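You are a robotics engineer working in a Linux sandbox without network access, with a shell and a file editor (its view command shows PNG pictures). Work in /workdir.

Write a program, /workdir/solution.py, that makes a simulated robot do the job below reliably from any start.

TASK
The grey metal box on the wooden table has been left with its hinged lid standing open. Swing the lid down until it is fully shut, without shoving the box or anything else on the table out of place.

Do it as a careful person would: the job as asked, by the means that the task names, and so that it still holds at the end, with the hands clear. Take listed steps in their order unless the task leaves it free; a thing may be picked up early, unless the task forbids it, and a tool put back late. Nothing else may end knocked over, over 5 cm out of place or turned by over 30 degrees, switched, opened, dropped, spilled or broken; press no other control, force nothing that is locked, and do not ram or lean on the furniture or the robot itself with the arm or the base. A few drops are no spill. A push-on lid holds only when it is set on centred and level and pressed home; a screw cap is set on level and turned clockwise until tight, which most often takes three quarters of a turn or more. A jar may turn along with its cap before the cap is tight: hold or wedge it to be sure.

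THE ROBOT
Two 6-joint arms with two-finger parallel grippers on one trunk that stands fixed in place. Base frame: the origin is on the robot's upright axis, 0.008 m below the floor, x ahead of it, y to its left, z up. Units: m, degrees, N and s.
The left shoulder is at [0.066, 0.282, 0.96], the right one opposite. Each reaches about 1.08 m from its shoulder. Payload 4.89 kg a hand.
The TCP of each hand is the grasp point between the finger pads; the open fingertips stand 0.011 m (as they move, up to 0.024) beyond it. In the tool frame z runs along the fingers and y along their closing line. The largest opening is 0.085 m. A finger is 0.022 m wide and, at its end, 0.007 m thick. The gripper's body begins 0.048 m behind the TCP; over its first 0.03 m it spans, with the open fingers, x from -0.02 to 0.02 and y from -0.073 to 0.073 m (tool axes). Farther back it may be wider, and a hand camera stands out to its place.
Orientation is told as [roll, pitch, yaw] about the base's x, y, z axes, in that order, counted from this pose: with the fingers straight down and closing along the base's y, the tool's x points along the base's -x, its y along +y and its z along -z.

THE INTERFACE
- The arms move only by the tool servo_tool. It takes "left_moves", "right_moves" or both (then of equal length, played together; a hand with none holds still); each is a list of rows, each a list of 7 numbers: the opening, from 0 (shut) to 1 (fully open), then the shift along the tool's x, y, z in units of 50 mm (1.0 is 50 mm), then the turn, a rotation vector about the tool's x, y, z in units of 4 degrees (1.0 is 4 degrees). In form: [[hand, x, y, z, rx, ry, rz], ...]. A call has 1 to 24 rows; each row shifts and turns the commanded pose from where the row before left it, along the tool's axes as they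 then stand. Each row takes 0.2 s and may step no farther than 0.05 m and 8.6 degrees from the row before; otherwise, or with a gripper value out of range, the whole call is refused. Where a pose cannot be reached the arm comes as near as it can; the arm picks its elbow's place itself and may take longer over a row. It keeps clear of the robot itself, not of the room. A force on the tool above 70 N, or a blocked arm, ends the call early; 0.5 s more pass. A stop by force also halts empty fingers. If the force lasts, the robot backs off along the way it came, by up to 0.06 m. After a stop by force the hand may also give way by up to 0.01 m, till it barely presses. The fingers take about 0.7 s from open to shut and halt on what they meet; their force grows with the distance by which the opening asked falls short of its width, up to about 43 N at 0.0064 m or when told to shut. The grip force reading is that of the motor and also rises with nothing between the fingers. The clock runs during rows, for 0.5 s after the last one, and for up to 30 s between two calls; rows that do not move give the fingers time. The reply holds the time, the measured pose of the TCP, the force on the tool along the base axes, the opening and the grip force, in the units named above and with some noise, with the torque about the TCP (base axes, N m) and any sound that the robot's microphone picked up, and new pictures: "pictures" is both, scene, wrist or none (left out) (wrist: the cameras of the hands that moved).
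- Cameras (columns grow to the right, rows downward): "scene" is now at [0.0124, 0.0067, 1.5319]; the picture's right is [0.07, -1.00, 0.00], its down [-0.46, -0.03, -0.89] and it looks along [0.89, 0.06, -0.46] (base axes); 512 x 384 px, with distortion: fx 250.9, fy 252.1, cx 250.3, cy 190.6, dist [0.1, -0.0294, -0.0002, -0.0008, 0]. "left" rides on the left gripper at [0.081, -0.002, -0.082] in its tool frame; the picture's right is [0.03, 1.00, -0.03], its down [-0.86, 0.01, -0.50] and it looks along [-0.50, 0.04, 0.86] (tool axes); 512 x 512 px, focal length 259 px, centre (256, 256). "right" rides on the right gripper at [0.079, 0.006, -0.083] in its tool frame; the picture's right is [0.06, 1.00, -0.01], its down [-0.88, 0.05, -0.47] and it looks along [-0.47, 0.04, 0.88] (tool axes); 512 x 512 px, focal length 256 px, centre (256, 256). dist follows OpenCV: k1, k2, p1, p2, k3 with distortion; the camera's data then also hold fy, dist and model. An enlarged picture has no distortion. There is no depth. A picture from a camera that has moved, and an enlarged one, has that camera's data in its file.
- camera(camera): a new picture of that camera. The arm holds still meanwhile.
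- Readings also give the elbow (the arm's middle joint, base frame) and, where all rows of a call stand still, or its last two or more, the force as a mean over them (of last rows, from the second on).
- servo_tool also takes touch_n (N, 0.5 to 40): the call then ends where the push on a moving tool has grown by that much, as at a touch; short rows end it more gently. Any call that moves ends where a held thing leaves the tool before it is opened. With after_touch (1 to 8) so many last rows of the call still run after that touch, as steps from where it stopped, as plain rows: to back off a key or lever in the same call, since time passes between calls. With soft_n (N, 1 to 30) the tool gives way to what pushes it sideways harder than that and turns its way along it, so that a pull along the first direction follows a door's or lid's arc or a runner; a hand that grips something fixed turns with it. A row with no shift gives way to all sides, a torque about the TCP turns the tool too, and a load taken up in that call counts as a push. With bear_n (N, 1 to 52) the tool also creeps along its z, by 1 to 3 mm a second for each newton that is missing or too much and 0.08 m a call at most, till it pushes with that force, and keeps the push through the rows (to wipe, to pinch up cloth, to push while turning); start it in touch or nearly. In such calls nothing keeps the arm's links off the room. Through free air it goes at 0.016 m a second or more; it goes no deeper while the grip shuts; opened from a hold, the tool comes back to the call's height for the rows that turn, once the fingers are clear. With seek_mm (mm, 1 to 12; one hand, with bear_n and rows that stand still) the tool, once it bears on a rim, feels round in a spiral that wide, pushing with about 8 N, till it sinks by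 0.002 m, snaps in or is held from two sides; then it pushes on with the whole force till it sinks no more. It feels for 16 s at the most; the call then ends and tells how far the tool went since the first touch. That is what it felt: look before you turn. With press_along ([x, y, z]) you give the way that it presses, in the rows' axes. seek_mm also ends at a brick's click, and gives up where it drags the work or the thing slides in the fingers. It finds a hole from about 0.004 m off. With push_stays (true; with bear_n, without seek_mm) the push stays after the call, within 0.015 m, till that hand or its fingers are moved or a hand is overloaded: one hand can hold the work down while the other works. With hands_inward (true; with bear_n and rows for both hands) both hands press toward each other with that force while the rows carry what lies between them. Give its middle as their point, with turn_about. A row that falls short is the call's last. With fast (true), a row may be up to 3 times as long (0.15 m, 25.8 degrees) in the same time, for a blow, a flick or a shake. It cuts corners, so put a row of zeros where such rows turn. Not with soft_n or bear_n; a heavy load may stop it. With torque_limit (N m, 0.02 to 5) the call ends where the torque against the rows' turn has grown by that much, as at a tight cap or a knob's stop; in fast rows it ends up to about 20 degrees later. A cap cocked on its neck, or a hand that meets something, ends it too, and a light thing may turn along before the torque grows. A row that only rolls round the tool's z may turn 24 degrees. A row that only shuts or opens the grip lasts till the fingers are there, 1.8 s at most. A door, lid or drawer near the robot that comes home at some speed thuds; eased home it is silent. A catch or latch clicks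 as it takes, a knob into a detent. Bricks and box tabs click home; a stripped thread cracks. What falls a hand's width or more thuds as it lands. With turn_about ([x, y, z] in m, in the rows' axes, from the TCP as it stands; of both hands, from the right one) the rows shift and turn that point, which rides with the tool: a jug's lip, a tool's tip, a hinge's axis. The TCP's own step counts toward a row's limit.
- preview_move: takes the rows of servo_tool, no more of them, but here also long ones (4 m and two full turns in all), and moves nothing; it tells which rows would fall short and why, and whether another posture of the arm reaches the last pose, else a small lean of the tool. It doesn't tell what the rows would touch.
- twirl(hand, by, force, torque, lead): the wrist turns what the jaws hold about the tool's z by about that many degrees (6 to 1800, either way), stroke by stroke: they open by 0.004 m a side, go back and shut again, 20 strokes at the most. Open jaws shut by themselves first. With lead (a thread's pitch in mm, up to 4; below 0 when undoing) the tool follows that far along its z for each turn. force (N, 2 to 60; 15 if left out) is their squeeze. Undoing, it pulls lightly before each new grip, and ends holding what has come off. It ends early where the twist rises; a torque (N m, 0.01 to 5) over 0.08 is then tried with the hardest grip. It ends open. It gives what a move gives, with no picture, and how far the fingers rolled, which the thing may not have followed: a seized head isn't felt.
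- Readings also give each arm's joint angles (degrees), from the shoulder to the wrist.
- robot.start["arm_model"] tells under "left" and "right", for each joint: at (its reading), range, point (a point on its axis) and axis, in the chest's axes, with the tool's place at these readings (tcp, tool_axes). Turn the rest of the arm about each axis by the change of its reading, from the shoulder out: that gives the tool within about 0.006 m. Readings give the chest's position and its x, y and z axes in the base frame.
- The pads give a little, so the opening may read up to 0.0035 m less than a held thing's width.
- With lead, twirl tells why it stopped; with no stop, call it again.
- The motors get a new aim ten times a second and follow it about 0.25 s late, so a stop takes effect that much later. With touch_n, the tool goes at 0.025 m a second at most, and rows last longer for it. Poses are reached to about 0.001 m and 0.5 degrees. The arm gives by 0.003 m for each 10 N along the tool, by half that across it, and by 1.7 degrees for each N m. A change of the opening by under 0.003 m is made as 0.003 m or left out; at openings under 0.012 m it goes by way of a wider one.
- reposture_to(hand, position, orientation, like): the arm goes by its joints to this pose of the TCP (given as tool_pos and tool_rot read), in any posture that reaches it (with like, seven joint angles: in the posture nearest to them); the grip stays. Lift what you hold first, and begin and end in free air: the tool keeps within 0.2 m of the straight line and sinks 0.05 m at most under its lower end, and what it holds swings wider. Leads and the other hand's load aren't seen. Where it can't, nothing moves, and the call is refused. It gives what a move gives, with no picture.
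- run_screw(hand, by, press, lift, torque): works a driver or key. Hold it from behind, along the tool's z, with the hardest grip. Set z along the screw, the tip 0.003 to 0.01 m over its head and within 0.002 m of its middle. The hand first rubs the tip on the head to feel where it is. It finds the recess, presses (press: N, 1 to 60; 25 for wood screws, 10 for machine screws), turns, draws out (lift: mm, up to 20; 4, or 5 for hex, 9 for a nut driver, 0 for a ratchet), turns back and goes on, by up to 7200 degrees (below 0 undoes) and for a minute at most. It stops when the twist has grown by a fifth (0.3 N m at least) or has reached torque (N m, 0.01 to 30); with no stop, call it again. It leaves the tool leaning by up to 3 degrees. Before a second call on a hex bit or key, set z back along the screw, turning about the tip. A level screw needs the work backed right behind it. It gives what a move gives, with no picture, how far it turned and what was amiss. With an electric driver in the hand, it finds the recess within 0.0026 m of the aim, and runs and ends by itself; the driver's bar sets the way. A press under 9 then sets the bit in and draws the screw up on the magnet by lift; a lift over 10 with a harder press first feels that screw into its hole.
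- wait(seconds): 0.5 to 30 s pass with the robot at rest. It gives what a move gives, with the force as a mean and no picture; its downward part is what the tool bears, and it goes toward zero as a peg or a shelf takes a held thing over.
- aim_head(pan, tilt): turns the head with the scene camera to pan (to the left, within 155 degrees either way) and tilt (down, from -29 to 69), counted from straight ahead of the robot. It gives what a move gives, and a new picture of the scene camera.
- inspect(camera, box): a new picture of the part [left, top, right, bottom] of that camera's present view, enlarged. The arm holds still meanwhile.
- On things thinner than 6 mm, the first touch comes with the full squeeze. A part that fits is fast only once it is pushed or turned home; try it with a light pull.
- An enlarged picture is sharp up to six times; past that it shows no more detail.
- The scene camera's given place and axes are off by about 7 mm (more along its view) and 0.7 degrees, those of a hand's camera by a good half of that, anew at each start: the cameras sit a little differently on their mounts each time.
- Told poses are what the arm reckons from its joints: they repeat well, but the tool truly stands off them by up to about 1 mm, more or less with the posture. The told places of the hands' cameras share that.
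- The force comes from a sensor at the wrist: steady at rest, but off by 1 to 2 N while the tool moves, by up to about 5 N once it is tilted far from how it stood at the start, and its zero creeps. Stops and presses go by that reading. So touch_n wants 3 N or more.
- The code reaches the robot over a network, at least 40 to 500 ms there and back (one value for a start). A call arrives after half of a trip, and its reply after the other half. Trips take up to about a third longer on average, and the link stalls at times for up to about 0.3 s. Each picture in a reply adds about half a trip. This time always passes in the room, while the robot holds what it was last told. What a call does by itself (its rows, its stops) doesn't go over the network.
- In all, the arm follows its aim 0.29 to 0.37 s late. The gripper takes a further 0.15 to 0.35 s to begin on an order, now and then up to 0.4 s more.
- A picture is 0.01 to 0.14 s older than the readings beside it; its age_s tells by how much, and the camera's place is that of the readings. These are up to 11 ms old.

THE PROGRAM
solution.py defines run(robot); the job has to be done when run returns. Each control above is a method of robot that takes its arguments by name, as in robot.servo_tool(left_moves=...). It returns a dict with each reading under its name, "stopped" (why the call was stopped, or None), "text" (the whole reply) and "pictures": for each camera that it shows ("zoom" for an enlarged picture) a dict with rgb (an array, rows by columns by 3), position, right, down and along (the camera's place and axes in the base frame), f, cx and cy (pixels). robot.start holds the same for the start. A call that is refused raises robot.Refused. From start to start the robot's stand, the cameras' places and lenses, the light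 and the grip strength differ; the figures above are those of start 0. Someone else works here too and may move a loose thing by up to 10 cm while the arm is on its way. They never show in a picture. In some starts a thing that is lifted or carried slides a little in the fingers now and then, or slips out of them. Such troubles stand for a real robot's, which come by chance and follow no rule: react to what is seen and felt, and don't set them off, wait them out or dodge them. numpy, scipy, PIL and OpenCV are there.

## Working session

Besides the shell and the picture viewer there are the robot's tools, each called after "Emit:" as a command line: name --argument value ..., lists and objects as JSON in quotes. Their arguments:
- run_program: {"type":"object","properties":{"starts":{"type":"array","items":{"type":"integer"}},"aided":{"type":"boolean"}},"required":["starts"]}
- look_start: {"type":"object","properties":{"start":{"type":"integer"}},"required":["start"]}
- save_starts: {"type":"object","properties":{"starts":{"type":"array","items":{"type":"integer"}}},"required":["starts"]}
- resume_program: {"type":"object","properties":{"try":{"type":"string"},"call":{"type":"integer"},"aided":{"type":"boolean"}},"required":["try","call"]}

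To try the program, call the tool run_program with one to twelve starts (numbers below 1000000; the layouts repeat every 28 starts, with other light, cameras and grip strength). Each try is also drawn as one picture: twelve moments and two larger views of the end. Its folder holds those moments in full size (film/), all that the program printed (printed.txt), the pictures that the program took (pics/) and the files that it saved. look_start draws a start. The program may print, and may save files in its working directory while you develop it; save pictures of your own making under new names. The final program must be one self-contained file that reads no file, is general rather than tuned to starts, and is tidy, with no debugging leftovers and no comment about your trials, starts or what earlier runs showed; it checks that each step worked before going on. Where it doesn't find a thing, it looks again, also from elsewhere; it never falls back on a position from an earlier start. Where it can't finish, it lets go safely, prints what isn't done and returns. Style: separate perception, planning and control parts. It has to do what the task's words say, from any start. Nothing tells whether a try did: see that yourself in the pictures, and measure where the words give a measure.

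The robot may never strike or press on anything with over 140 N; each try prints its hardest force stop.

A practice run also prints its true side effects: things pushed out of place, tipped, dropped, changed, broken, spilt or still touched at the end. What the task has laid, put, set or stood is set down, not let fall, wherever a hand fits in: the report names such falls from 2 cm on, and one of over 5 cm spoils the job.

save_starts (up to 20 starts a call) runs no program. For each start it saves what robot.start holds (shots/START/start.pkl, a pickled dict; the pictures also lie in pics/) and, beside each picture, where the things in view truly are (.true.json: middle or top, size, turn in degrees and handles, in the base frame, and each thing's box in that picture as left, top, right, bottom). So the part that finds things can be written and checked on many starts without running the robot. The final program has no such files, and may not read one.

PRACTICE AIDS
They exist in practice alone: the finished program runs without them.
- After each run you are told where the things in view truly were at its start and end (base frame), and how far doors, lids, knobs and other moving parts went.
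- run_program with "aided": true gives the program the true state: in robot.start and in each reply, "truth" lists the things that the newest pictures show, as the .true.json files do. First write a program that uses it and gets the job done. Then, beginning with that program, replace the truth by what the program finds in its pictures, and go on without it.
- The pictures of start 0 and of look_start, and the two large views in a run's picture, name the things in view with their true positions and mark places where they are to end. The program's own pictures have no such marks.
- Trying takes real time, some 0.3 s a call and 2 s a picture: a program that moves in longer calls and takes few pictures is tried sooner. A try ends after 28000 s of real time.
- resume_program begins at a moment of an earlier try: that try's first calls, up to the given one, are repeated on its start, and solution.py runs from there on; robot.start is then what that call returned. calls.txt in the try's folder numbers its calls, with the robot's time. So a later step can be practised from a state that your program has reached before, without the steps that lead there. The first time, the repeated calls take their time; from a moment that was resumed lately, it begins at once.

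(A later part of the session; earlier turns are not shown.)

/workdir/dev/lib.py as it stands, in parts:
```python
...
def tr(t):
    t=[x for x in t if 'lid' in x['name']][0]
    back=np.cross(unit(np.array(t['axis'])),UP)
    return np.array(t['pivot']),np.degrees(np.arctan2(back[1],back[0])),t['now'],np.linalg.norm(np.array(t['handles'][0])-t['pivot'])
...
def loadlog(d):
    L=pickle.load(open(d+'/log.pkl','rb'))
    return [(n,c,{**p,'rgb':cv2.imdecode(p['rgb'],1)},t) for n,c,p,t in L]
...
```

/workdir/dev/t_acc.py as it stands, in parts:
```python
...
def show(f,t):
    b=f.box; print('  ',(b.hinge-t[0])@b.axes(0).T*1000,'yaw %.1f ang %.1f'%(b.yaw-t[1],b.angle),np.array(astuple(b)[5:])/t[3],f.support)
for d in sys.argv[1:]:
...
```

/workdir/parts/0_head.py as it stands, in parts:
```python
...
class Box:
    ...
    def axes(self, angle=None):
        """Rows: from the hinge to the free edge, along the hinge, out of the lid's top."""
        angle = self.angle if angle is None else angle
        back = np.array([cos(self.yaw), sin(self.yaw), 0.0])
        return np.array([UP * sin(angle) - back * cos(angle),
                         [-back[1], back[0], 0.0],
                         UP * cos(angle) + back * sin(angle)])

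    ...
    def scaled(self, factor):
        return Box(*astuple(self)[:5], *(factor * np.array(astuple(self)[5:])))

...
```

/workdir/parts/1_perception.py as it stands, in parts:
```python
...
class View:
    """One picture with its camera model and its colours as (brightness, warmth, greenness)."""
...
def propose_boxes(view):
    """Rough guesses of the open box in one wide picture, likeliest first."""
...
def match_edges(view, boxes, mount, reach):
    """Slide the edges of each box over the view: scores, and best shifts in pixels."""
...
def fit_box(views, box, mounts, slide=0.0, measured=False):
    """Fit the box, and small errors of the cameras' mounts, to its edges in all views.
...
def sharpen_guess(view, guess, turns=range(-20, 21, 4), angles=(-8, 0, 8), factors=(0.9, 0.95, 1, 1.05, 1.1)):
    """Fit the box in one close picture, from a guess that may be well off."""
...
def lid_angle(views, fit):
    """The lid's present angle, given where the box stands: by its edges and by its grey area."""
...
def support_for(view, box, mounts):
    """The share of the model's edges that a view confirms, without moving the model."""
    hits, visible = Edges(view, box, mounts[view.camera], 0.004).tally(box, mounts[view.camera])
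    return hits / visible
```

View /workdir/dev/v.png

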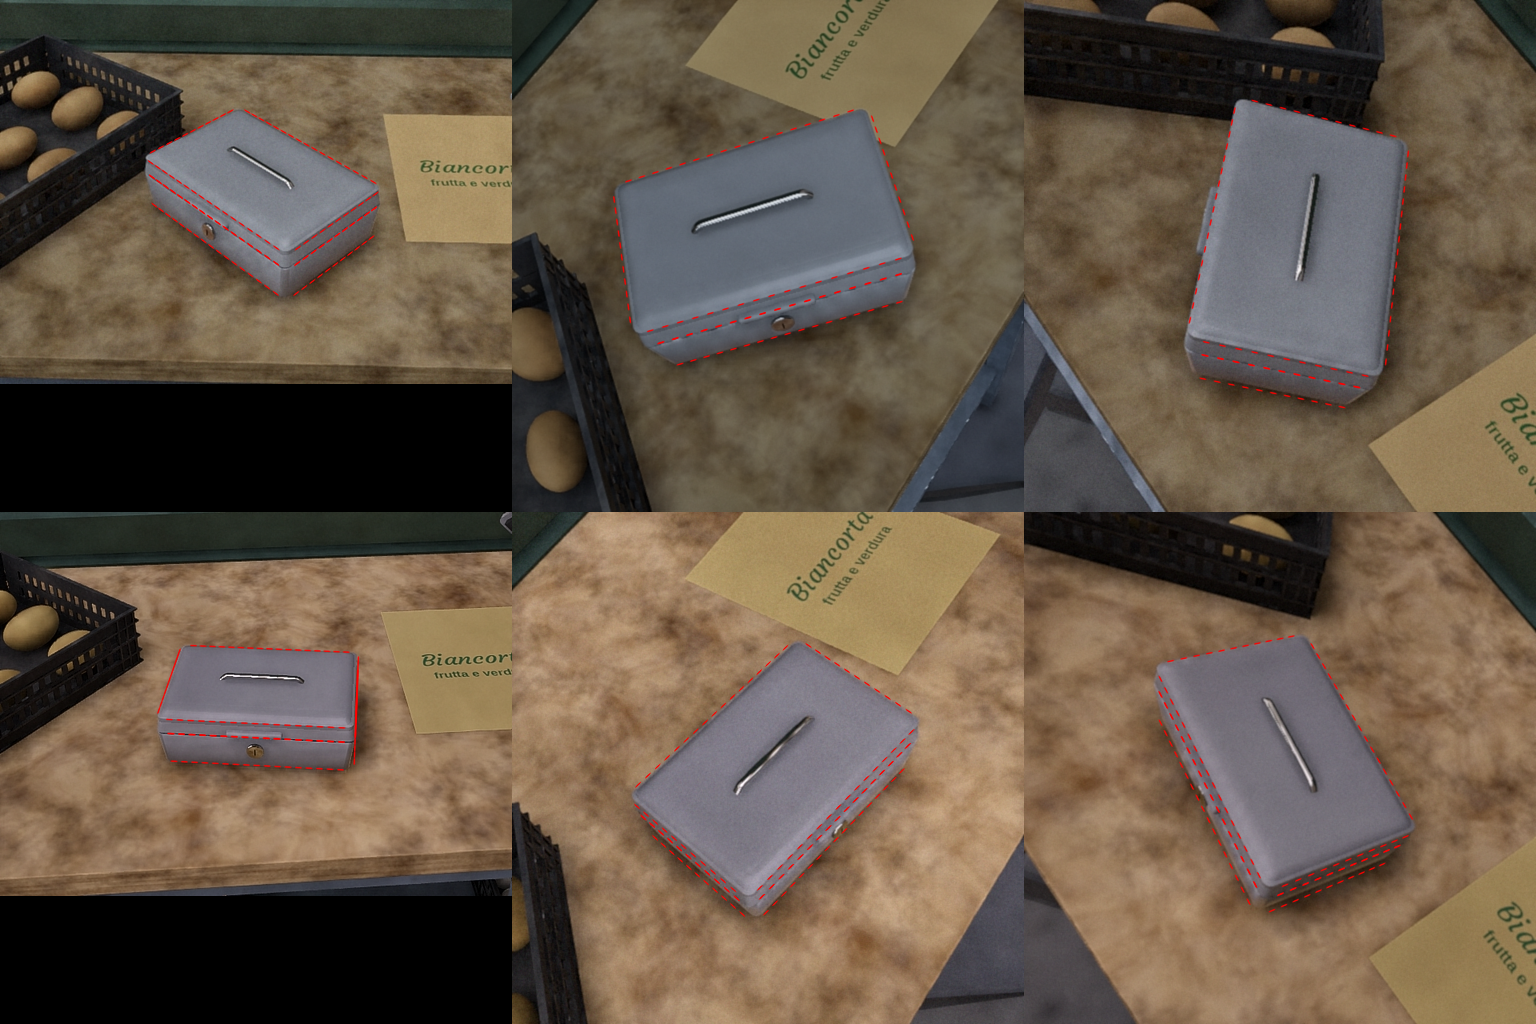

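```bash
cd /workdir/dev && python - <<'E'
import json
for i in (4,26,60):
    for t in json.load(open(f'/workdir/shots/{i}/pics/000_scene.true.json'))['things']: print(i,t)
E
cat > t_seq.py <<'E'
from lib import *
def show(n,f,t):
    b=f.box; print('  ',n,np.round((b.hinge-t[0])@b.axes(0).T*1000,1),'yaw %.1f ang %.1f'%(b.yaw-t[1],b.angle),np.array(astuple(b)[5:])/t[3],np.round(f.support,2),round(f.evidence))
for d in sys.argv[1:]:
    L=loadlog(d); t=tr([L[0][3]]); V=lambda i:View(L[i][1],L[i][2]); print(d)
    g=propose_boxes(V(0)); v=V(1); m=max((sharpen_guess(v,x) for x in g[:3]),key=lambda f:f.evidence); show('m',m,t)
    I=(2,4,6,7,9,11); vs=[V(i) for i in I]
    f=fit_box(vs[3:],m.box,{},.06); show('3',f,t)
    f=fit_box(vs,f.box,f.mounts,.025); show('6',f,t)
    t0=time.time()
    b=replace(f.box,angle=lid_angle(vs,f))
    fs=[fit_box(vs,b.scaled(k),f.mounts,.015) for k in (.96,1,1.04)]
    for x in fs: show('k',x,t)
    f=max(fs,key=lambda f:f.evidence); f=fit_box(vs,f.box,f.mounts); show('f',f,t); print('   time',time.time()-t0)
    Z=[i for i in range(12,len(L)) if L[i][0]=='inspect']
    if L[-1][3]['now']<1:
        vs=[V(i) for i in Z[-3:]]
        show('shut',fit_box(vs,replace(f.box,angle=lid_angle(vs,f)),f.mounts,0,True),t)
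E
python t_seq.py ../runs/010_* ../runs/011_*
```

```text
4 {'name': 'cash box lid', 'centre': [0.904, -0.16, 0.933], 'handles': [[0.907, -0.166, 1.025]], 'moves': 'turns', 'axis': [0.91, 0.41, 0.0], 'pivot': [0.885, -0.117, 0.848], 'now': 105.0, 'shut_open': [0.0, 105.0], 'box': [234, 191, 282, 258]}
26 {'name': 'cash box lid', 'centre': [0.957, -0.106, 0.944], 'handles': [[0.962, -0.111, 1.034]], 'moves': 'turns', 'axis': [0.72, 0.7, 0.0], 'pivot': [0.925, -0.073, 0.861], 'now': 105.0, 'shut_open': [0.0, 105.0], 'box': [200, 158, 250, 208]}
60 {'name': 'cash box lid', 'centre': [0.904, -0.16, 0.933], 'handles': [[0.907, -0.166, 1.025]], 'moves': 'turns', 'axis': [0.91, 0.41, 0.0], 'pivot': [0.885, -0.117, 0.848], 'now': 105.0, 'shut_open': [0.0, 105.0], 'box': [208, 197, 252, 259]}
../runs/010_start0
   m [-18.5  11.7 -14.3] yaw 0.1 ang 104.2 [1.473 0.999 0.277 0.135] [0.93] 120
   3 [-3.4  0.8 -4.9] yaw -0.2 ang 105.8 [1.45  0.974 0.27  0.131] [0.92 1.   1.  ] 386
   6 [-0.7 -0.1 -1.2] yaw -0.1 ang 105.5 [1.44  0.971 0.262 0.129] [0.92 1.   0.99 0.92 1.   0.97] 775
   k [-0.7 -0.  -1.3] yaw -0.1 ang 105.5 [1.44  0.971 0.262 0.129] [0.92 1.   0.97 0.92 1.   0.98] 771
   k [-0.7 -0.1 -1.3] yaw -0.1 ang 105.5 [1.441 0.971 0.262 0.129] [0.92 1.   0.97 0.92 1.   0.98] 772
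   k [-0.8 -0.1 -1.1] yaw -0.1 ang 105.5 [1.44  0.972 0.262 0.129] [0.92 0.97 0.95 0.92 1.   0.96] 751
   f [-0.7 -0.1 -1.3] yaw -0.1 ang 105.5 [1.441 0.971 0.262 0.129] [0.92 1.   0.97 0.92 1.   0.98] 771
   time 2.2032787799835205
   shut [ 0.8  0.6 -1.2] yaw -0.2 ang 0.3 [1.44  0.971 0.262 0.13 ] [0.98 0.74 0.93] 212
../runs/010_start25
   m [-12.   21.4  -8.1] yaw -0.6 ang 102.6 [1.473 0.999 0.28  0.135] [0.96] 129
   3 [-3.7  4.3 -6.3] yaw -0.4 ang 104.0 [1.473 0.99  0.278 0.133] [0.97 0.94 0.99] 390
   6 [-4.1  3.  -5.7] yaw -0.5 ang 104.5 [1.473 0.987 0.276 0.133] [0.93 0.83 0.99 0.93 0.91 1.  ] 721
   k [-1.  -0.  -1.5] yaw -0.2 ang 104.5 [1.432 0.976 0.269 0.132] [0.94 0.95 1.   0.94 0.95 0.98] 768
   k [-3.9  3.  -5.5] yaw -0.5 ang 104.5 [1.473 0.987 0.276 0.133] [0.93 0.81 0.99 0.93 0.9  0.99] 707
   k [-2.5  2.7 -4.5] yaw -0.8 ang 107.6 [1.484 0.997 0.279 0.135] [0.98 0.75 0.96 0.98 0.79 0.89] 646
   f [-1.1 -0.1 -1.5] yaw -0.2 ang 104.4 [1.432 0.977 0.269 0.132] [0.95 0.96 1.   0.95 0.95 0.98] 778
   time 2.206209659576416
   shut [ 1.4  0.8 -1.4] yaw -0.1 ang 0.6 [1.433 0.977 0.269 0.132] [0.89 0.76 0.94] 214
../runs/010_start4
   m [  3.2 -10.5   2.4] yaw 0.6 ang 104.5 [1.4   0.949 0.264 0.128] [0.96] 128
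   3 [4.5 2.9 0.1] yaw 0.4 ang 105.5 [1.449 0.974 0.268 0.131] [0.97 0.96 1.  ] 394
   6 [ 0.5  1.6 -1.5] yaw 0.2 ang 105.0 [1.452 0.978 0.26  0.131] [1.   0.95 1.   1.   0.96 1.  ] 798
   k [ 0.5  1.7 -1.5] yaw 0.2 ang 105.0 [1.452 0.978 0.26  0.131] [1.   0.96 1.   1.   0.96 1.  ] 804
   k [ 0.5  1.6 -1.5] yaw 0.2 ang 105.0 [1.452 0.978 0.26  0.131] [1.   0.94 1.   1.   0.96 1.  ] 796
   k [-0.1  2.  -2.4] yaw 0.0 ang 105.2 [1.452 1.003 0.28  0.132] [0.81 0.75 1.   0.84 0.81 1.  ] 600
   f [ 0.5  1.6 -1.5] yaw 0.2 ang 105.0 [1.452 0.978 0.26  0.131] [1.   0.94 1.   1.   0.96 1.  ] 796
   time 2.0780301094055176
   shut [-0.2  2.3 -1.5] yaw 0.5 ang -0.2 [1.452 0.978 0.26  0.131] [0.84 0.73 0.83] 178
../runs/011_start10
   m [17.  10.1  0.9] yaw 0.3 ang 103.9 [1.423 0.97  0.27  0.131] [0.98] 133
   3 [ -8.5   0.5 -14.9] yaw 0.3 ang 104.5 [1.467 0.992 0.277 0.135] [0.98 0.97 0.97] 396
   6 [-1.8 -0.4 -2.1] yaw 0.3 ang 104.6 [1.439 0.973 0.268 0.132] [0.96 0.98 0.97 0.96 0.96 0.99] 790
   k [-1.9 -0.5 -2.1] yaw 0.2 ang 104.5 [1.438 0.974 0.268 0.132] [0.98 0.98 0.98 0.98 0.92 0.99] 791
   k [-1.9 -0.4 -2.1] yaw 0.2 ang 104.6 [1.439 0.973 0.268 0.132] [0.96 0.98 0.99 0.97 0.96 0.98] 795
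   k [-1.3  0.3 -0.4] yaw 0.3 ang 111.4 [1.442 0.978 0.267 0.132] [0.94 0.86 0.91 0.95 0.84 0.89] 670
   f [-1.8 -0.4 -2.1] yaw 0.2 ang 104.5 [1.439 0.973 0.268 0.132] [0.96 0.98 0.97 0.97 0.96 0.98] 789
   time 2.1129043102264404
   shut [-8.1  0.5 -2.2] yaw 0.3 ang -0.6 [1.439 0.973 0.268 0.132] [0.93 0.75 0.77] 186
../runs/011_start18
   m [-16.5  -1.2 -14.7] yaw 0.2 ang 104.7 [1.473 0.993 0.279 0.134] [0.98] 124
   3 [ 0.  -0.6 -1.7] yaw 0.1 ang 104.8 [1.456 0.981 0.273 0.133] [0.97 0.99 0.94] 380
   6 [-0.3 -0.3 -1.3] yaw 0.1 ang 104.6 [1.453 0.981 0.27  0.132] [0.97 0.96 0.92 0.98 0.99 0.94] 750
   k [-0.2 -0.4 -1.2] yaw 0.1 ang 104.6 [1.453 0.981 0.27  0.132] [0.97 0.98 0.92 0.97 0.99 0.94] 754
   k [-0.3 -0.3 -1.3] yaw 0.1 ang 104.6 [1.453 0.981 0.27  0.132] [0.97 0.96 0.92 0.97 0.99 0.94] 746
   k [-0.3  0.  -0.5] yaw -0.0 ang 112.4 [1.453 0.985 0.269 0.133] [0.93 0.91 0.79 0.93 0.87 0.79] 604
   f [-0.2 -0.3 -1.3] yaw 0.1 ang 104.6 [1.453 0.981 0.27  0.132] [0.97 0.97 0.92 0.97 0.99 0.94] 748
   time 2.161651849746704
   shut [ 5.   0.4 -1.2] yaw -0.1 ang 0.2 [1.453 0.981 0.27  0.133] [0.94 0.73 0.9 ] 186
../runs/011_start19
   m [-25.1  -3.5 -14.8] yaw -0.1 ang 105.0 [1.486 1.009 0.282 0.137] [0.98] 135
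   3 [-0.2  0.3 -7. ] yaw 0.1 ang 105.5 [1.463 0.982 0.274 0.133] [0.98 0.94 0.99] 396
   6 [-1.5  0.5 -4.6] yaw 0.4 ang 105.0 [1.457 0.983 0.27  0.133] [0.98 0.99 0.95 0.98 0.97 1.  ] 801
   k [-1.6  0.4 -4.7] yaw 0.4 ang 105.0 [1.455 0.983 0.271 0.133] [0.98 0.99 0.97 0.98 0.98 0.99] 808
   k [-1.5  0.5 -4.5] yaw 0.4 ang 105.0 [1.457 0.983 0.27  0.133] [0.98 0.99 0.95 0.98 0.98 1.  ] 802
   k [-0.1  0.6 -4.2] yaw 0.4 ang 105.8 [1.457 0.993 0.273 0.134] [0.97 0.95 0.94 0.97 0.89 0.92] 743
   f [-1.6  0.5 -4.6] yaw 0.4 ang 105.0 [1.456 0.983 0.27  0.133] [0.98 0.99 0.96 0.98 0.98 1.  ] 804
   time 2.397704839706421
   shut [-0.8  2.4 -4.7] yaw 0.6 ang 0.0 [1.456 0.983 0.27  0.133] [0.99 0.89 0.97] 266
../runs/011_start22
   m [-3.8  5.8  0.1] yaw -0.2 ang 102.9 [1.428 0.984 0.275 0.133] [0.97] 128
   3 [-0.3 -2.6 -4.8] yaw 0.3 ang 104.3 [1.439 0.983 0.272 0.133] [0.98 1.   0.98] 394
   6 [-0.5 -1.9 -1.2] yaw 0.2 ang 104.4 [1.43  0.979 0.264 0.133] [0.98 0.96 1.   0.98 1.   0.98] 803
   k [-0.4 -1.8 -1.1] yaw 0.2 ang 104.4 [1.43  0.978 0.264 0.133] [0.98 0.95 1.   0.98 1.   0.98] 798
   k [-0.5 -1.9 -1.1] yaw 0.2 ang 104.4 [1.43  0.978 0.265 0.133] [0.98 0.96 1.   0.98 1.   0.98] 803
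   k [-1.2 -1.8 -1.1] yaw 0.2 ang 104.4 [1.429 0.987 0.262 0.133] [0.98 0.97 1.   0.97 1.   0.99] 800
   f [-0.4 -1.9 -1.1] yaw 0.2 ang 104.4 [1.43  0.978 0.264 0.133] [0.98 0.96 1.   0.98 1.   0.98] 803
   time 2.425697088241577
   shut [-0.2 -1.  -1.1] yaw 0.1 ang -0.1 [1.43  0.978 0.265 0.133] [0.74 0.72 0.73] 124
../runs/011_start25
   m [-14.   20.9  -8.3] yaw -0.3 ang 103.4 [1.471 0.999 0.281 0.135] [0.93] 121
   3 [-4.2  4.8 -6.9] yaw -0.5 ang 103.9 [1.475 0.992 0.278 0.133] [0.95 0.89 0.99] 372
   6 [-3.8  3.  -5.5] yaw -0.6 ang 104.5 [1.472 0.987 0.276 0.133] [0.94 0.78 0.98 0.94 0.91 1.  ] 708
   k [-1.2  0.  -1.7] yaw -0.2 ang 104.5 [1.432 0.977 0.269 0.132] [0.95 0.96 0.99 0.94 0.95 1.  ] 780
   k [-3.6  2.9 -5.2] yaw -0.6 ang 104.5 [1.471 0.986 0.276 0.133] [0.94 0.8  0.97 0.94 0.93 1.  ] 718
   k [-2.9  2.3 -3.2] yaw -0.5 ang 108.8 [1.471 0.995 0.275 0.134] [0.9  0.72 1.   0.9  0.88 0.87] 631
   f [-1.2 -0.  -1.7] yaw -0.2 ang 104.4 [1.432 0.977 0.269 0.132] [0.95 0.96 0.99 0.94 0.94 1.  ] 776
   time 2.292358636856079
../runs/011_start26
   m [  6.1   3.9 -11.4] yaw 0.7 ang 116.3 [1.436 0.977 0.271 0.132] [0.93] 120
   3 [-2.   1.8 -5.3] yaw -0.1 ang 113.3 [1.446 0.973 0.267 0.131] [0.78 0.93 0.81] 267
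   6 [-1.3 -0.5 -2.5] yaw -0.2 ang 113.4 [1.437 0.967 0.259 0.13 ] [0.82 0.99 0.89 0.83 0.91 0.88] 605
   k [-1.6 -0.4 -3. ] yaw -0.1 ang 105.2 [1.438 0.967 0.26  0.129] [0.95 1.   0.99 0.94 0.98 0.95] 750
   k [-1.6 -0.4 -3. ] yaw -0.1 ang 105.2 [1.438 0.966 0.26  0.128] [0.95 1.   0.99 0.95 0.98 0.95] 753
   k [-1.5 -0.5 -2.8] yaw -0.1 ang 105.4 [1.438 0.968 0.26  0.128] [0.86 0.97 0.99 0.87 0.98 0.97] 700
   f [-1.6 -0.4 -3. ] yaw -0.1 ang 105.2 [1.438 0.967 0.261 0.128] [0.95 1.   0.99 0.94 0.98 0.95] 750
   time 2.3451833724975586
   shut [ 1.3  2.8 -3. ] yaw -0.1 ang 8.2 [1.438 0.966 0.261 0.128] [0.78 0.76 0.87] 158
../runs/011_start7
   m [-2.9 -5.5 -8.1] yaw 0.3 ang 104.6 [1.451 0.993 0.278 0.135] [0.98] 133
   3 [ 2.  -3.1 -9.6] yaw 0.1 ang 104.8 [1.446 0.988 0.274 0.134] [0.97 0.99 0.97] 398
   6 [-0.6 -1.7 -1.5] yaw 0.1 ang 104.8 [1.434 0.979 0.262 0.132] [0.96 1.   1.   0.96 1.   0.98] 802
   k [-0.6 -2.  -1.5] yaw 0.0 ang 104.8 [1.431 0.979 0.263 0.132] [0.96 0.99 1.   0.96 1.   0.99] 803
   k [-0.6 -1.9 -1.5] yaw 0.0 ang 104.8 [1.431 0.979 0.263 0.132] [0.97 0.99 1.   0.96 1.   0.98] 801
   k [-0.6 -0.9 -0.8] yaw 0.1 ang 104.8 [1.436 0.982 0.269 0.132] [0.99 0.99 1.   0.98 1.   0.99] 813
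   f [-0.6 -1.8 -1.6] yaw 0.1 ang 104.8 [1.433 0.979 0.263 0.132] [0.96 1.   1.   0.96 1.   0.98] 802
   time 2.3072757720947266
   shut [ 0.3 -0.7 -1.6] yaw -0.2 ang 0.3 [1.433 0.979 0.263 0.133] [0.95 0.9  0.96] 250
../runs/011_start8
   m [11.1  1.5 -2.3] yaw 0.2 ang 104.1 [1.425 0.979 0.274 0.133] [0.98] 134
   3 [-0.7  1.6 -4.7] yaw 0.4 ang 104.6 [1.438 0.984 0.273 0.133] [0.96 0.99 0.99] 404
   6 [-1.1 -0.2 -2.3] yaw 0.2 ang 104.7 [1.435 0.983 0.264 0.133] [0.98 0.99 0.98 0.98 0.99 0.99] 810
   k [-1.1 -0.2 -2.3] yaw 0.2 ang 104.7 [1.435 0.983 0.264 0.133] [0.98 0.98 0.98 0.98 0.99 0.99] 806
   k [-1.1 -0.2 -2.3] yaw 0.2 ang 104.8 [1.435 0.983 0.264 0.133] [0.98 0.99 0.98 0.98 0.99 0.99] 810
   k [-1.5  0.8 -1. ] yaw 0.2 ang 104.9 [1.435 0.993 0.274 0.132] [0.9  0.98 0.99 0.9  0.99 0.89] 735
   f [-1.2 -0.2 -2.3] yaw 0.2 ang 104.7 [1.435 0.983 0.264 0.133] [0.98 0.97 0.98 0.98 0.99 0.99] 803
   time 2.415334701538086
   shut [-0.7  1.2 -2.3] yaw -0.3 ang 0.4 [1.435 0.983 0.265 0.133] [0.94 0.93 0.98] 259
```

```bash
cd /workdir/dev && cat > t_a.py <<'E'
from lib import *
C={}
for d in sorted(glob.glob('../runs/01[01]_*')):
    L=loadlog(d); t=tr([L[0][3]]); V=lambda i:View(L[i][1],L[i][2])
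    if L[-1][3]['now']>1: continue
    g=propose_boxes(V(0)); v=V(1); m=max((sharpen_guess(v,x) for x in g[:3]),key=lambda f:f.evidence)
    vs=[V(i) for i in (2,4,6,7,9,11)]
    f=fit_box(vs[3:],m.box,{},.06); f=fit_box(vs,f.box,f.mounts,.025)
    b=replace(f.box,angle=lid_angle(vs,f))
    f=max([fit_box(vs,b.scaled(k),f.mounts,.015) for k in (.96,1,1.04)],key=lambda f:f.evidence)
    Z=[i for i in range(12,len(L)) if L[i][0]=='inspect']
    sv=[V(i) for i in Z[-3:]]
    print(d,lid_angle(sv,f))
    print('  shut views',[round(np.mean([support_for(v,replace(f.box,angle=a),f.mounts) for v in sv]),2) for a in (0,1.5,3,4.5,6,8,10,15,20,40)])
    print('  open views, shut model',[round(support_for(v,replace(f.box,angle=0),f.mounts),2) for v in vs[3:]])
    print('  edges',np.round(sum(match_edges(v,[replace(f.box,angle=a) for a in (0,1.5,3,4.5,6,8,10,15,20,40)],f.mounts[v.camera],.004)[0] for v in sv)))
E
python t_a.py | sed 's/np.float64//g'
```

```text
../runs/010_start0 0.0
  shut views [(0.84), (0.78), (0.64), (0.61), (0.65), (0.6), (0.43), (0.38), (0.4), (0.39)]
  open views, shut model [(0.78), (0.8), (0.77)]
  edges [90. 84. 74. 71. 71. 64. 53. 38. 31. 21.]
../runs/010_start25 0.0
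  shut views [(0.73), (0.63), (0.55), (0.49), (0.53), (0.57), (0.44), (0.37), (0.4), (0.4)]
  open views, shut model [(0.77), (0.61), (0.86)]
  edges [125. 118. 104.  97.  93.  97.  87.  64.  62.  55.]
../runs/010_start4 0.0
  shut views [(0.77), (0.73), (0.63), (0.59), (0.58), (0.55), (0.48), (0.41), (0.4), (0.43)]
  open views, shut model [(0.75), (0.76), (0.69)]
  edges [87. 79. 75. 69. 63. 60. 56. 29. 27. 24.]
../runs/011_start10 0.0
  shut views [(0.85), (0.73), (0.59), (0.68), (0.62), (0.65), (0.49), (0.48), (0.48), (0.42)]
  open views, shut model [(0.81), (0.7), (0.78)]
  edges [131. 126. 115. 111. 108. 114. 110.  86.  82.  66.]
../runs/011_start18 0.0
  shut views [(0.82), (0.74), (0.59), (0.69), (0.66), (0.63), (0.45), (0.43), (0.41), (0.42)]
  open views, shut model [(0.62), (0.79), (0.62)]
  edges [106. 102.  92.  87.  86.  88.  83.  66.  59.  48.]
../runs/011_start19 0.0
  shut views [(0.87), (0.84), (0.65), (0.64), (0.71), (0.71), (0.52), (0.54), (0.49), (0.46)]
  open views, shut model [(0.79), (0.67), (0.71)]
  edges [124. 117. 109. 105.  97. 101. 101.  85.  82.  62.]
../runs/011_start22 0.0
  shut views [(0.71), (0.63), (0.59), (0.52), (0.6), (0.53), (0.4), (0.36), (0.37), (0.37)]
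  open views, shut model [(0.76), (0.81), (0.78)]
  edges [90. 85. 75. 69. 69. 72. 61. 38. 35. 32.]
../runs/011_start26 7.5
  shut views [(0.9), (0.82), (0.68), (0.73), (0.68), (0.62), (0.45), (0.41), (0.41), (0.45)]
  open views, shut model [(0.77), (0.73), (0.74)]
  edges [61. 57. 58. 65. 66. 67. 56. 41. 23. 30.]
../runs/011_start7 0.0
  shut views [(0.93), (0.88), (0.73), (0.63), (0.53), (0.6), (0.47), (0.45), (0.39), (0.37)]
  open views, shut model [(0.68), (0.81), (0.69)]
  edges [117. 114. 109.  68.  55.  58.  64.  38.  33.  19.]
../runs/011_start8 0.0
  shut views [(0.87), (0.84), (0.69), (0.6), (0.56), (0.65), (0.51), (0.47), (0.45), (0.38)]
  open views, shut model [(0.69), (0.84), (0.77)]
  edges [126. 124. 121.  82.  70.  76.  82.  56.  58.  41.]
```

```bash
cd /workdir && for d in runs/011_start{7,8,10,18,19,22,26}; do echo $d; cut -c1-190 $d/printed.txt | head -16; done
```

```text
runs/011_start7
FIT [0.92, 0.071, 0.856, 54.823, 104.803, 0.24, 0.164, 0.044, 0.022] [0.96 1.   1.   0.96 1.   0.98] err [-0.6 -1.7 -1.5]
left [-1.00e+00  7.00e-02  8.98e+01  1.00e+01  4.00e+01  3.00e+01]
  in place 105 [0.99 0.96]
FIT [0.92, 0.071, 0.856, 54.746, 104.907, 0.24, 0.164, 0.044, 0.022] [0.96 1.   1.   0.96 1.   0.97 0.97 0.99 1.  ] err [-0.5 -1.9 -1.6]
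  in place 105 [0.99 0.98]
  in place 75 [0.96 0.96]
  45.1 [0.7673, -0.0243, 0.9094] [-0.8, 0.7, -0.8]  click
  56.5 [0.836, -0.0399, 0.9091] [-0.4, -0.4, 1.0] stopped in row 19 (left hand): the force on the tool changed by as much as was asked; the commanded pose now l 
  press True 0.0067
FIT [0.91, 0.078, 0.858, 54.741, 0.096, 0.243, 0.163, 0.046, 0.022] [0.98 0.82 0.71] err [-0.3 10.6  0.2]
The lid is shut; the box is seen 12 mm from where it stood.
runs/011_start8
FIT [0.933, 0.063, 0.849, 56.159, 104.743, 0.243, 0.166, 0.045, 0.022] [0.98 0.99 0.98 0.98 0.99 0.99] err [-1.1 -0.2 -2.3]
left [-1.000e+00  7.000e-02  8.974e+01  1.000e+01  4.000e+01  3.000e+01]
  in place 105 [0.97 0.95]
FIT [0.933, 0.063, 0.849, 56.122, 104.838, 0.242, 0.166, 0.044, 0.022] [0.98 1.   0.98 0.98 0.99 1.   0.99 0.98 1.  ] err [-0.9 -0.1 -1.9]
  in place 105 [0.97 0.98]
  in place 75 [0.95 0.94]
  47.3 [0.78, -0.0381, 0.9016] [1.0, -2.2, -1.8]  click
  63.8 [0.8476, -0.0491, 0.9045] [1.6, -0.1, 1.0] stopped in row 21 (left hand): the force on the tool changed by as much as was asked; the commanded pose now l 
  press True 0.0104
FIT [0.928, 0.065, 0.863, 55.929, 0.183, 0.233, 0.163, 0.046, 0.022] [0.97 0.93 0.84] err [ 0.1  4.6 12.1]
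The lid is shut; the box is seen 5 mm from where it stood.
runs/011_start10
FIT [0.927, -0.071, 0.846, 4.832, 104.551, 0.251, 0.17, 0.047, 0.023] [0.96 0.98 0.97 0.96 0.96 0.99] err [-1.8 -0.4 -2.1]
right [ 1.   -0.08 64.55  0.   40.    0.  ]
  in place 105 [0.97 0.85]
FIT [0.927, -0.071, 0.846, 4.816, 104.767, 0.25, 0.169, 0.047, 0.023] [0.98 0.98 0.98 0.99 0.96 0.98 1.   0.97 0.99] err [-1.5 -0.3 -1.8]
  in place 105 [0.96 0.91]
  in place 75 [0.94 0.89]
  50.8 [0.7609, -0.1611, 0.8961] [2.2, 1.4, 1.3]  click
  62.6 [0.7835, -0.0826, 0.9007] [-1.1, -0.2, 2.1] stopped in row 20 (right hand): the force on the tool changed by as much as was asked; the commanded pose now  
  press True 0.0076
FIT [0.923, -0.065, 0.844, 4.584, -0.02, 0.255, 0.177, 0.049, 0.024] [0.99 0.9  0.83] err [ 1.9  6.1 -3.6]
The lid is shut; the box is seen 7 mm from where it stood.
runs/011_start18
FIT [0.981, -0.133, 0.864, -6.859, 104.635, 0.254, 0.171, 0.047, 0.023] [0.97 0.96 0.92 0.98 0.99 0.94] err [-0.3 -0.3 -1.3]
right [  1.    -0.08  64.64 -20.    40.     0.  ]
  in place 105 [0.97 0.94]
FIT [0.981, -0.133, 0.864, -6.838, 104.883, 0.254, 0.171, 0.047, 0.023] [0.97 0.97 0.92 0.98 0.99 0.94 1.   0.97 0.95] err [-0.1 -0.2 -1.2]
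  in place 105 [0.97 0.93]
  in place 75 [0.98 0.94]
  55.1 [0.7992, -0.1881, 0.9135] [0.8, 0.6, -0.7]  click
  67.5 [0.8363, -0.1161, 0.9171] [-0.9, 0.2, 0.7] stopped in row 21 (right hand): the force on the tool changed by as much as was asked; the commanded pose now  
  press True 0.0063
FIT [0.975, -0.138, 0.862, -6.707, 0.031, 0.257, 0.175, 0.048, 0.024] [1.   0.76 0.92] err [ 5.  -5.6 -3.3]
The lid is shut; the box is seen 7 mm from where it stood.
runs/011_start19
FIT [0.956, 0.047, 0.857, -4.2, 104.971, 0.239, 0.161, 0.044, 0.022] [0.98 0.99 0.95 0.98 0.97 1.  ] err [-1.5  0.5 -4.6]
left [-1.    0.07 59.97 10.   40.    0.  ]
  in place 105 [0.97 0.85]
FIT [0.955, 0.047, 0.858, -4.211, 105.172, 0.238, 0.161, 0.044, 0.022] [0.98 0.99 0.96 0.98 0.99 0.99 1.   0.96 0.99] err [-1.3  0.4 -4.2]
  in place 105 [0.97 0.92]
  in place 75 [0.97 0.99]
  68.1 [0.7979, 0.1304, 0.9082] [0.1, 0.3, 2.1]  click
  81.0 [0.8201, 0.0576, 0.9114] [-0.3, -0.5, 1.0] stopped in row 19 (left hand): the force on the tool changed by as much as was asked; the commanded pose now l 
  press True 0.0079
FIT [0.945, 0.052, 0.866, -4.275, 0.009, 0.235, 0.165, 0.046, 0.022] [0.99 0.88 0.84] err [8.3 4.3 4.2]
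The lid is shut; the box is seen 11 mm from where it stood.
runs/011_start22
FIT [0.932, 0.003, 0.854, 23.732, 104.417, 0.268, 0.183, 0.049, 0.025] [0.98 0.96 1.   0.98 1.   0.98] err [-0.5 -1.9 -1.2]
left [-1.000e+00  8.000e-02  8.942e+01  3.000e+01  4.000e+01  1.500e+01]
  in place 104 [0.98 0.95]
FIT [0.932, 0.003, 0.854, 23.672, 104.784, 0.269, 0.183, 0.049, 0.025] [0.98 0.95 1.   0.98 1.   0.98 0.98 0.98 0.99] err [-0.3 -2.  -1.3]
  in place 105 [0.98 0.95]
  in place 57 [0.99 0.9 ]
  62.3 [0.7297, 0.0014, 0.9057] [0.6, 1.4, -3.9]  click
  74.7 [0.783, -0.0626, 0.9102] [-0.5, 0.5, 1.1] stopped in row 20 (left hand): the force on the tool changed by as much as was asked; the commanded pose now l 
  press True 0.0079
FIT [0.926, 0.005, 0.843, 23.257, 0.003, 0.282, 0.186, 0.052, 0.025] [0.85 0.86 0.66] err [  4.5   2.4 -12.4]
The lid is shut; the box is seen 6 mm from where it stood.
runs/011_start26
FIT [0.926, -0.074, 0.858, -45.963, 113.375, 0.26, 0.175, 0.047, 0.024] [0.82 0.99 0.89 0.83 0.91 0.88] err [-1.3 -0.5 -2.5]
right [ 1.000e+00 -8.000e-02  9.837e+01 -2.000e+01  4.000e+01 -1.500e+01]
  in place 113 [0.81 0.88]
FIT [0.925, -0.074, 0.859, -45.947, 113.721, 0.26, 0.175, 0.047, 0.024] [0.81 1.   0.89 0.83 0.9  0.87 0.82 0.82 0.99] err [-0.9 -0.6 -2.2]
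  in place 114 [0.8  0.94]
  in place 80 [0.96 0.97]
  49.7 [0.7466, 0.0002, 0.9108] [-2.9, 4.2, -3.8]  click
  61.3 [0.8187, 0.0299, 0.915] [0.5, 0.5, 1.0] stopped in row 20 (right hand): the force on the tool changed by as much as was asked; the commanded pose now  
  press True 0.009
FIT [0.927, -0.072, 0.878, -45.94, 84.005, 0.258, 0.173, 0.049, 0.023] [0.69 0.74 0.81] err [-0.5  1.7 17. ]
Backing off: the lid is still open by 84 degrees.
FIT [0.942, -0.062, 0.845, -46.017, 0.021, 0.263, 0.18, 0.05, 0.025] [0.66 0.77 0.93 0.66 0.49 0.85] err [ -4.1  19.5 -16. ]
Backing off: the pictures do not agree on where the box is.
FIT [0.937, -0.076, 0.818, -46.013, 0.046, 0.279, 0.19, 0.054, 0.026] [0.64 0.62 0.64 0.65 0.63 0.8 ] err [-11.1   6.5 -43.4]
Backing off: the pictures do not agree on where the box is.
FIT [0.937, -0.077, 0.818, -46.011, 0.018, 0.279, 0.19, 0.054, 0.026] [0.65 0.61 0.6  0.67 0.64 0.81] err [-11.3   6.4 -43.1]
```

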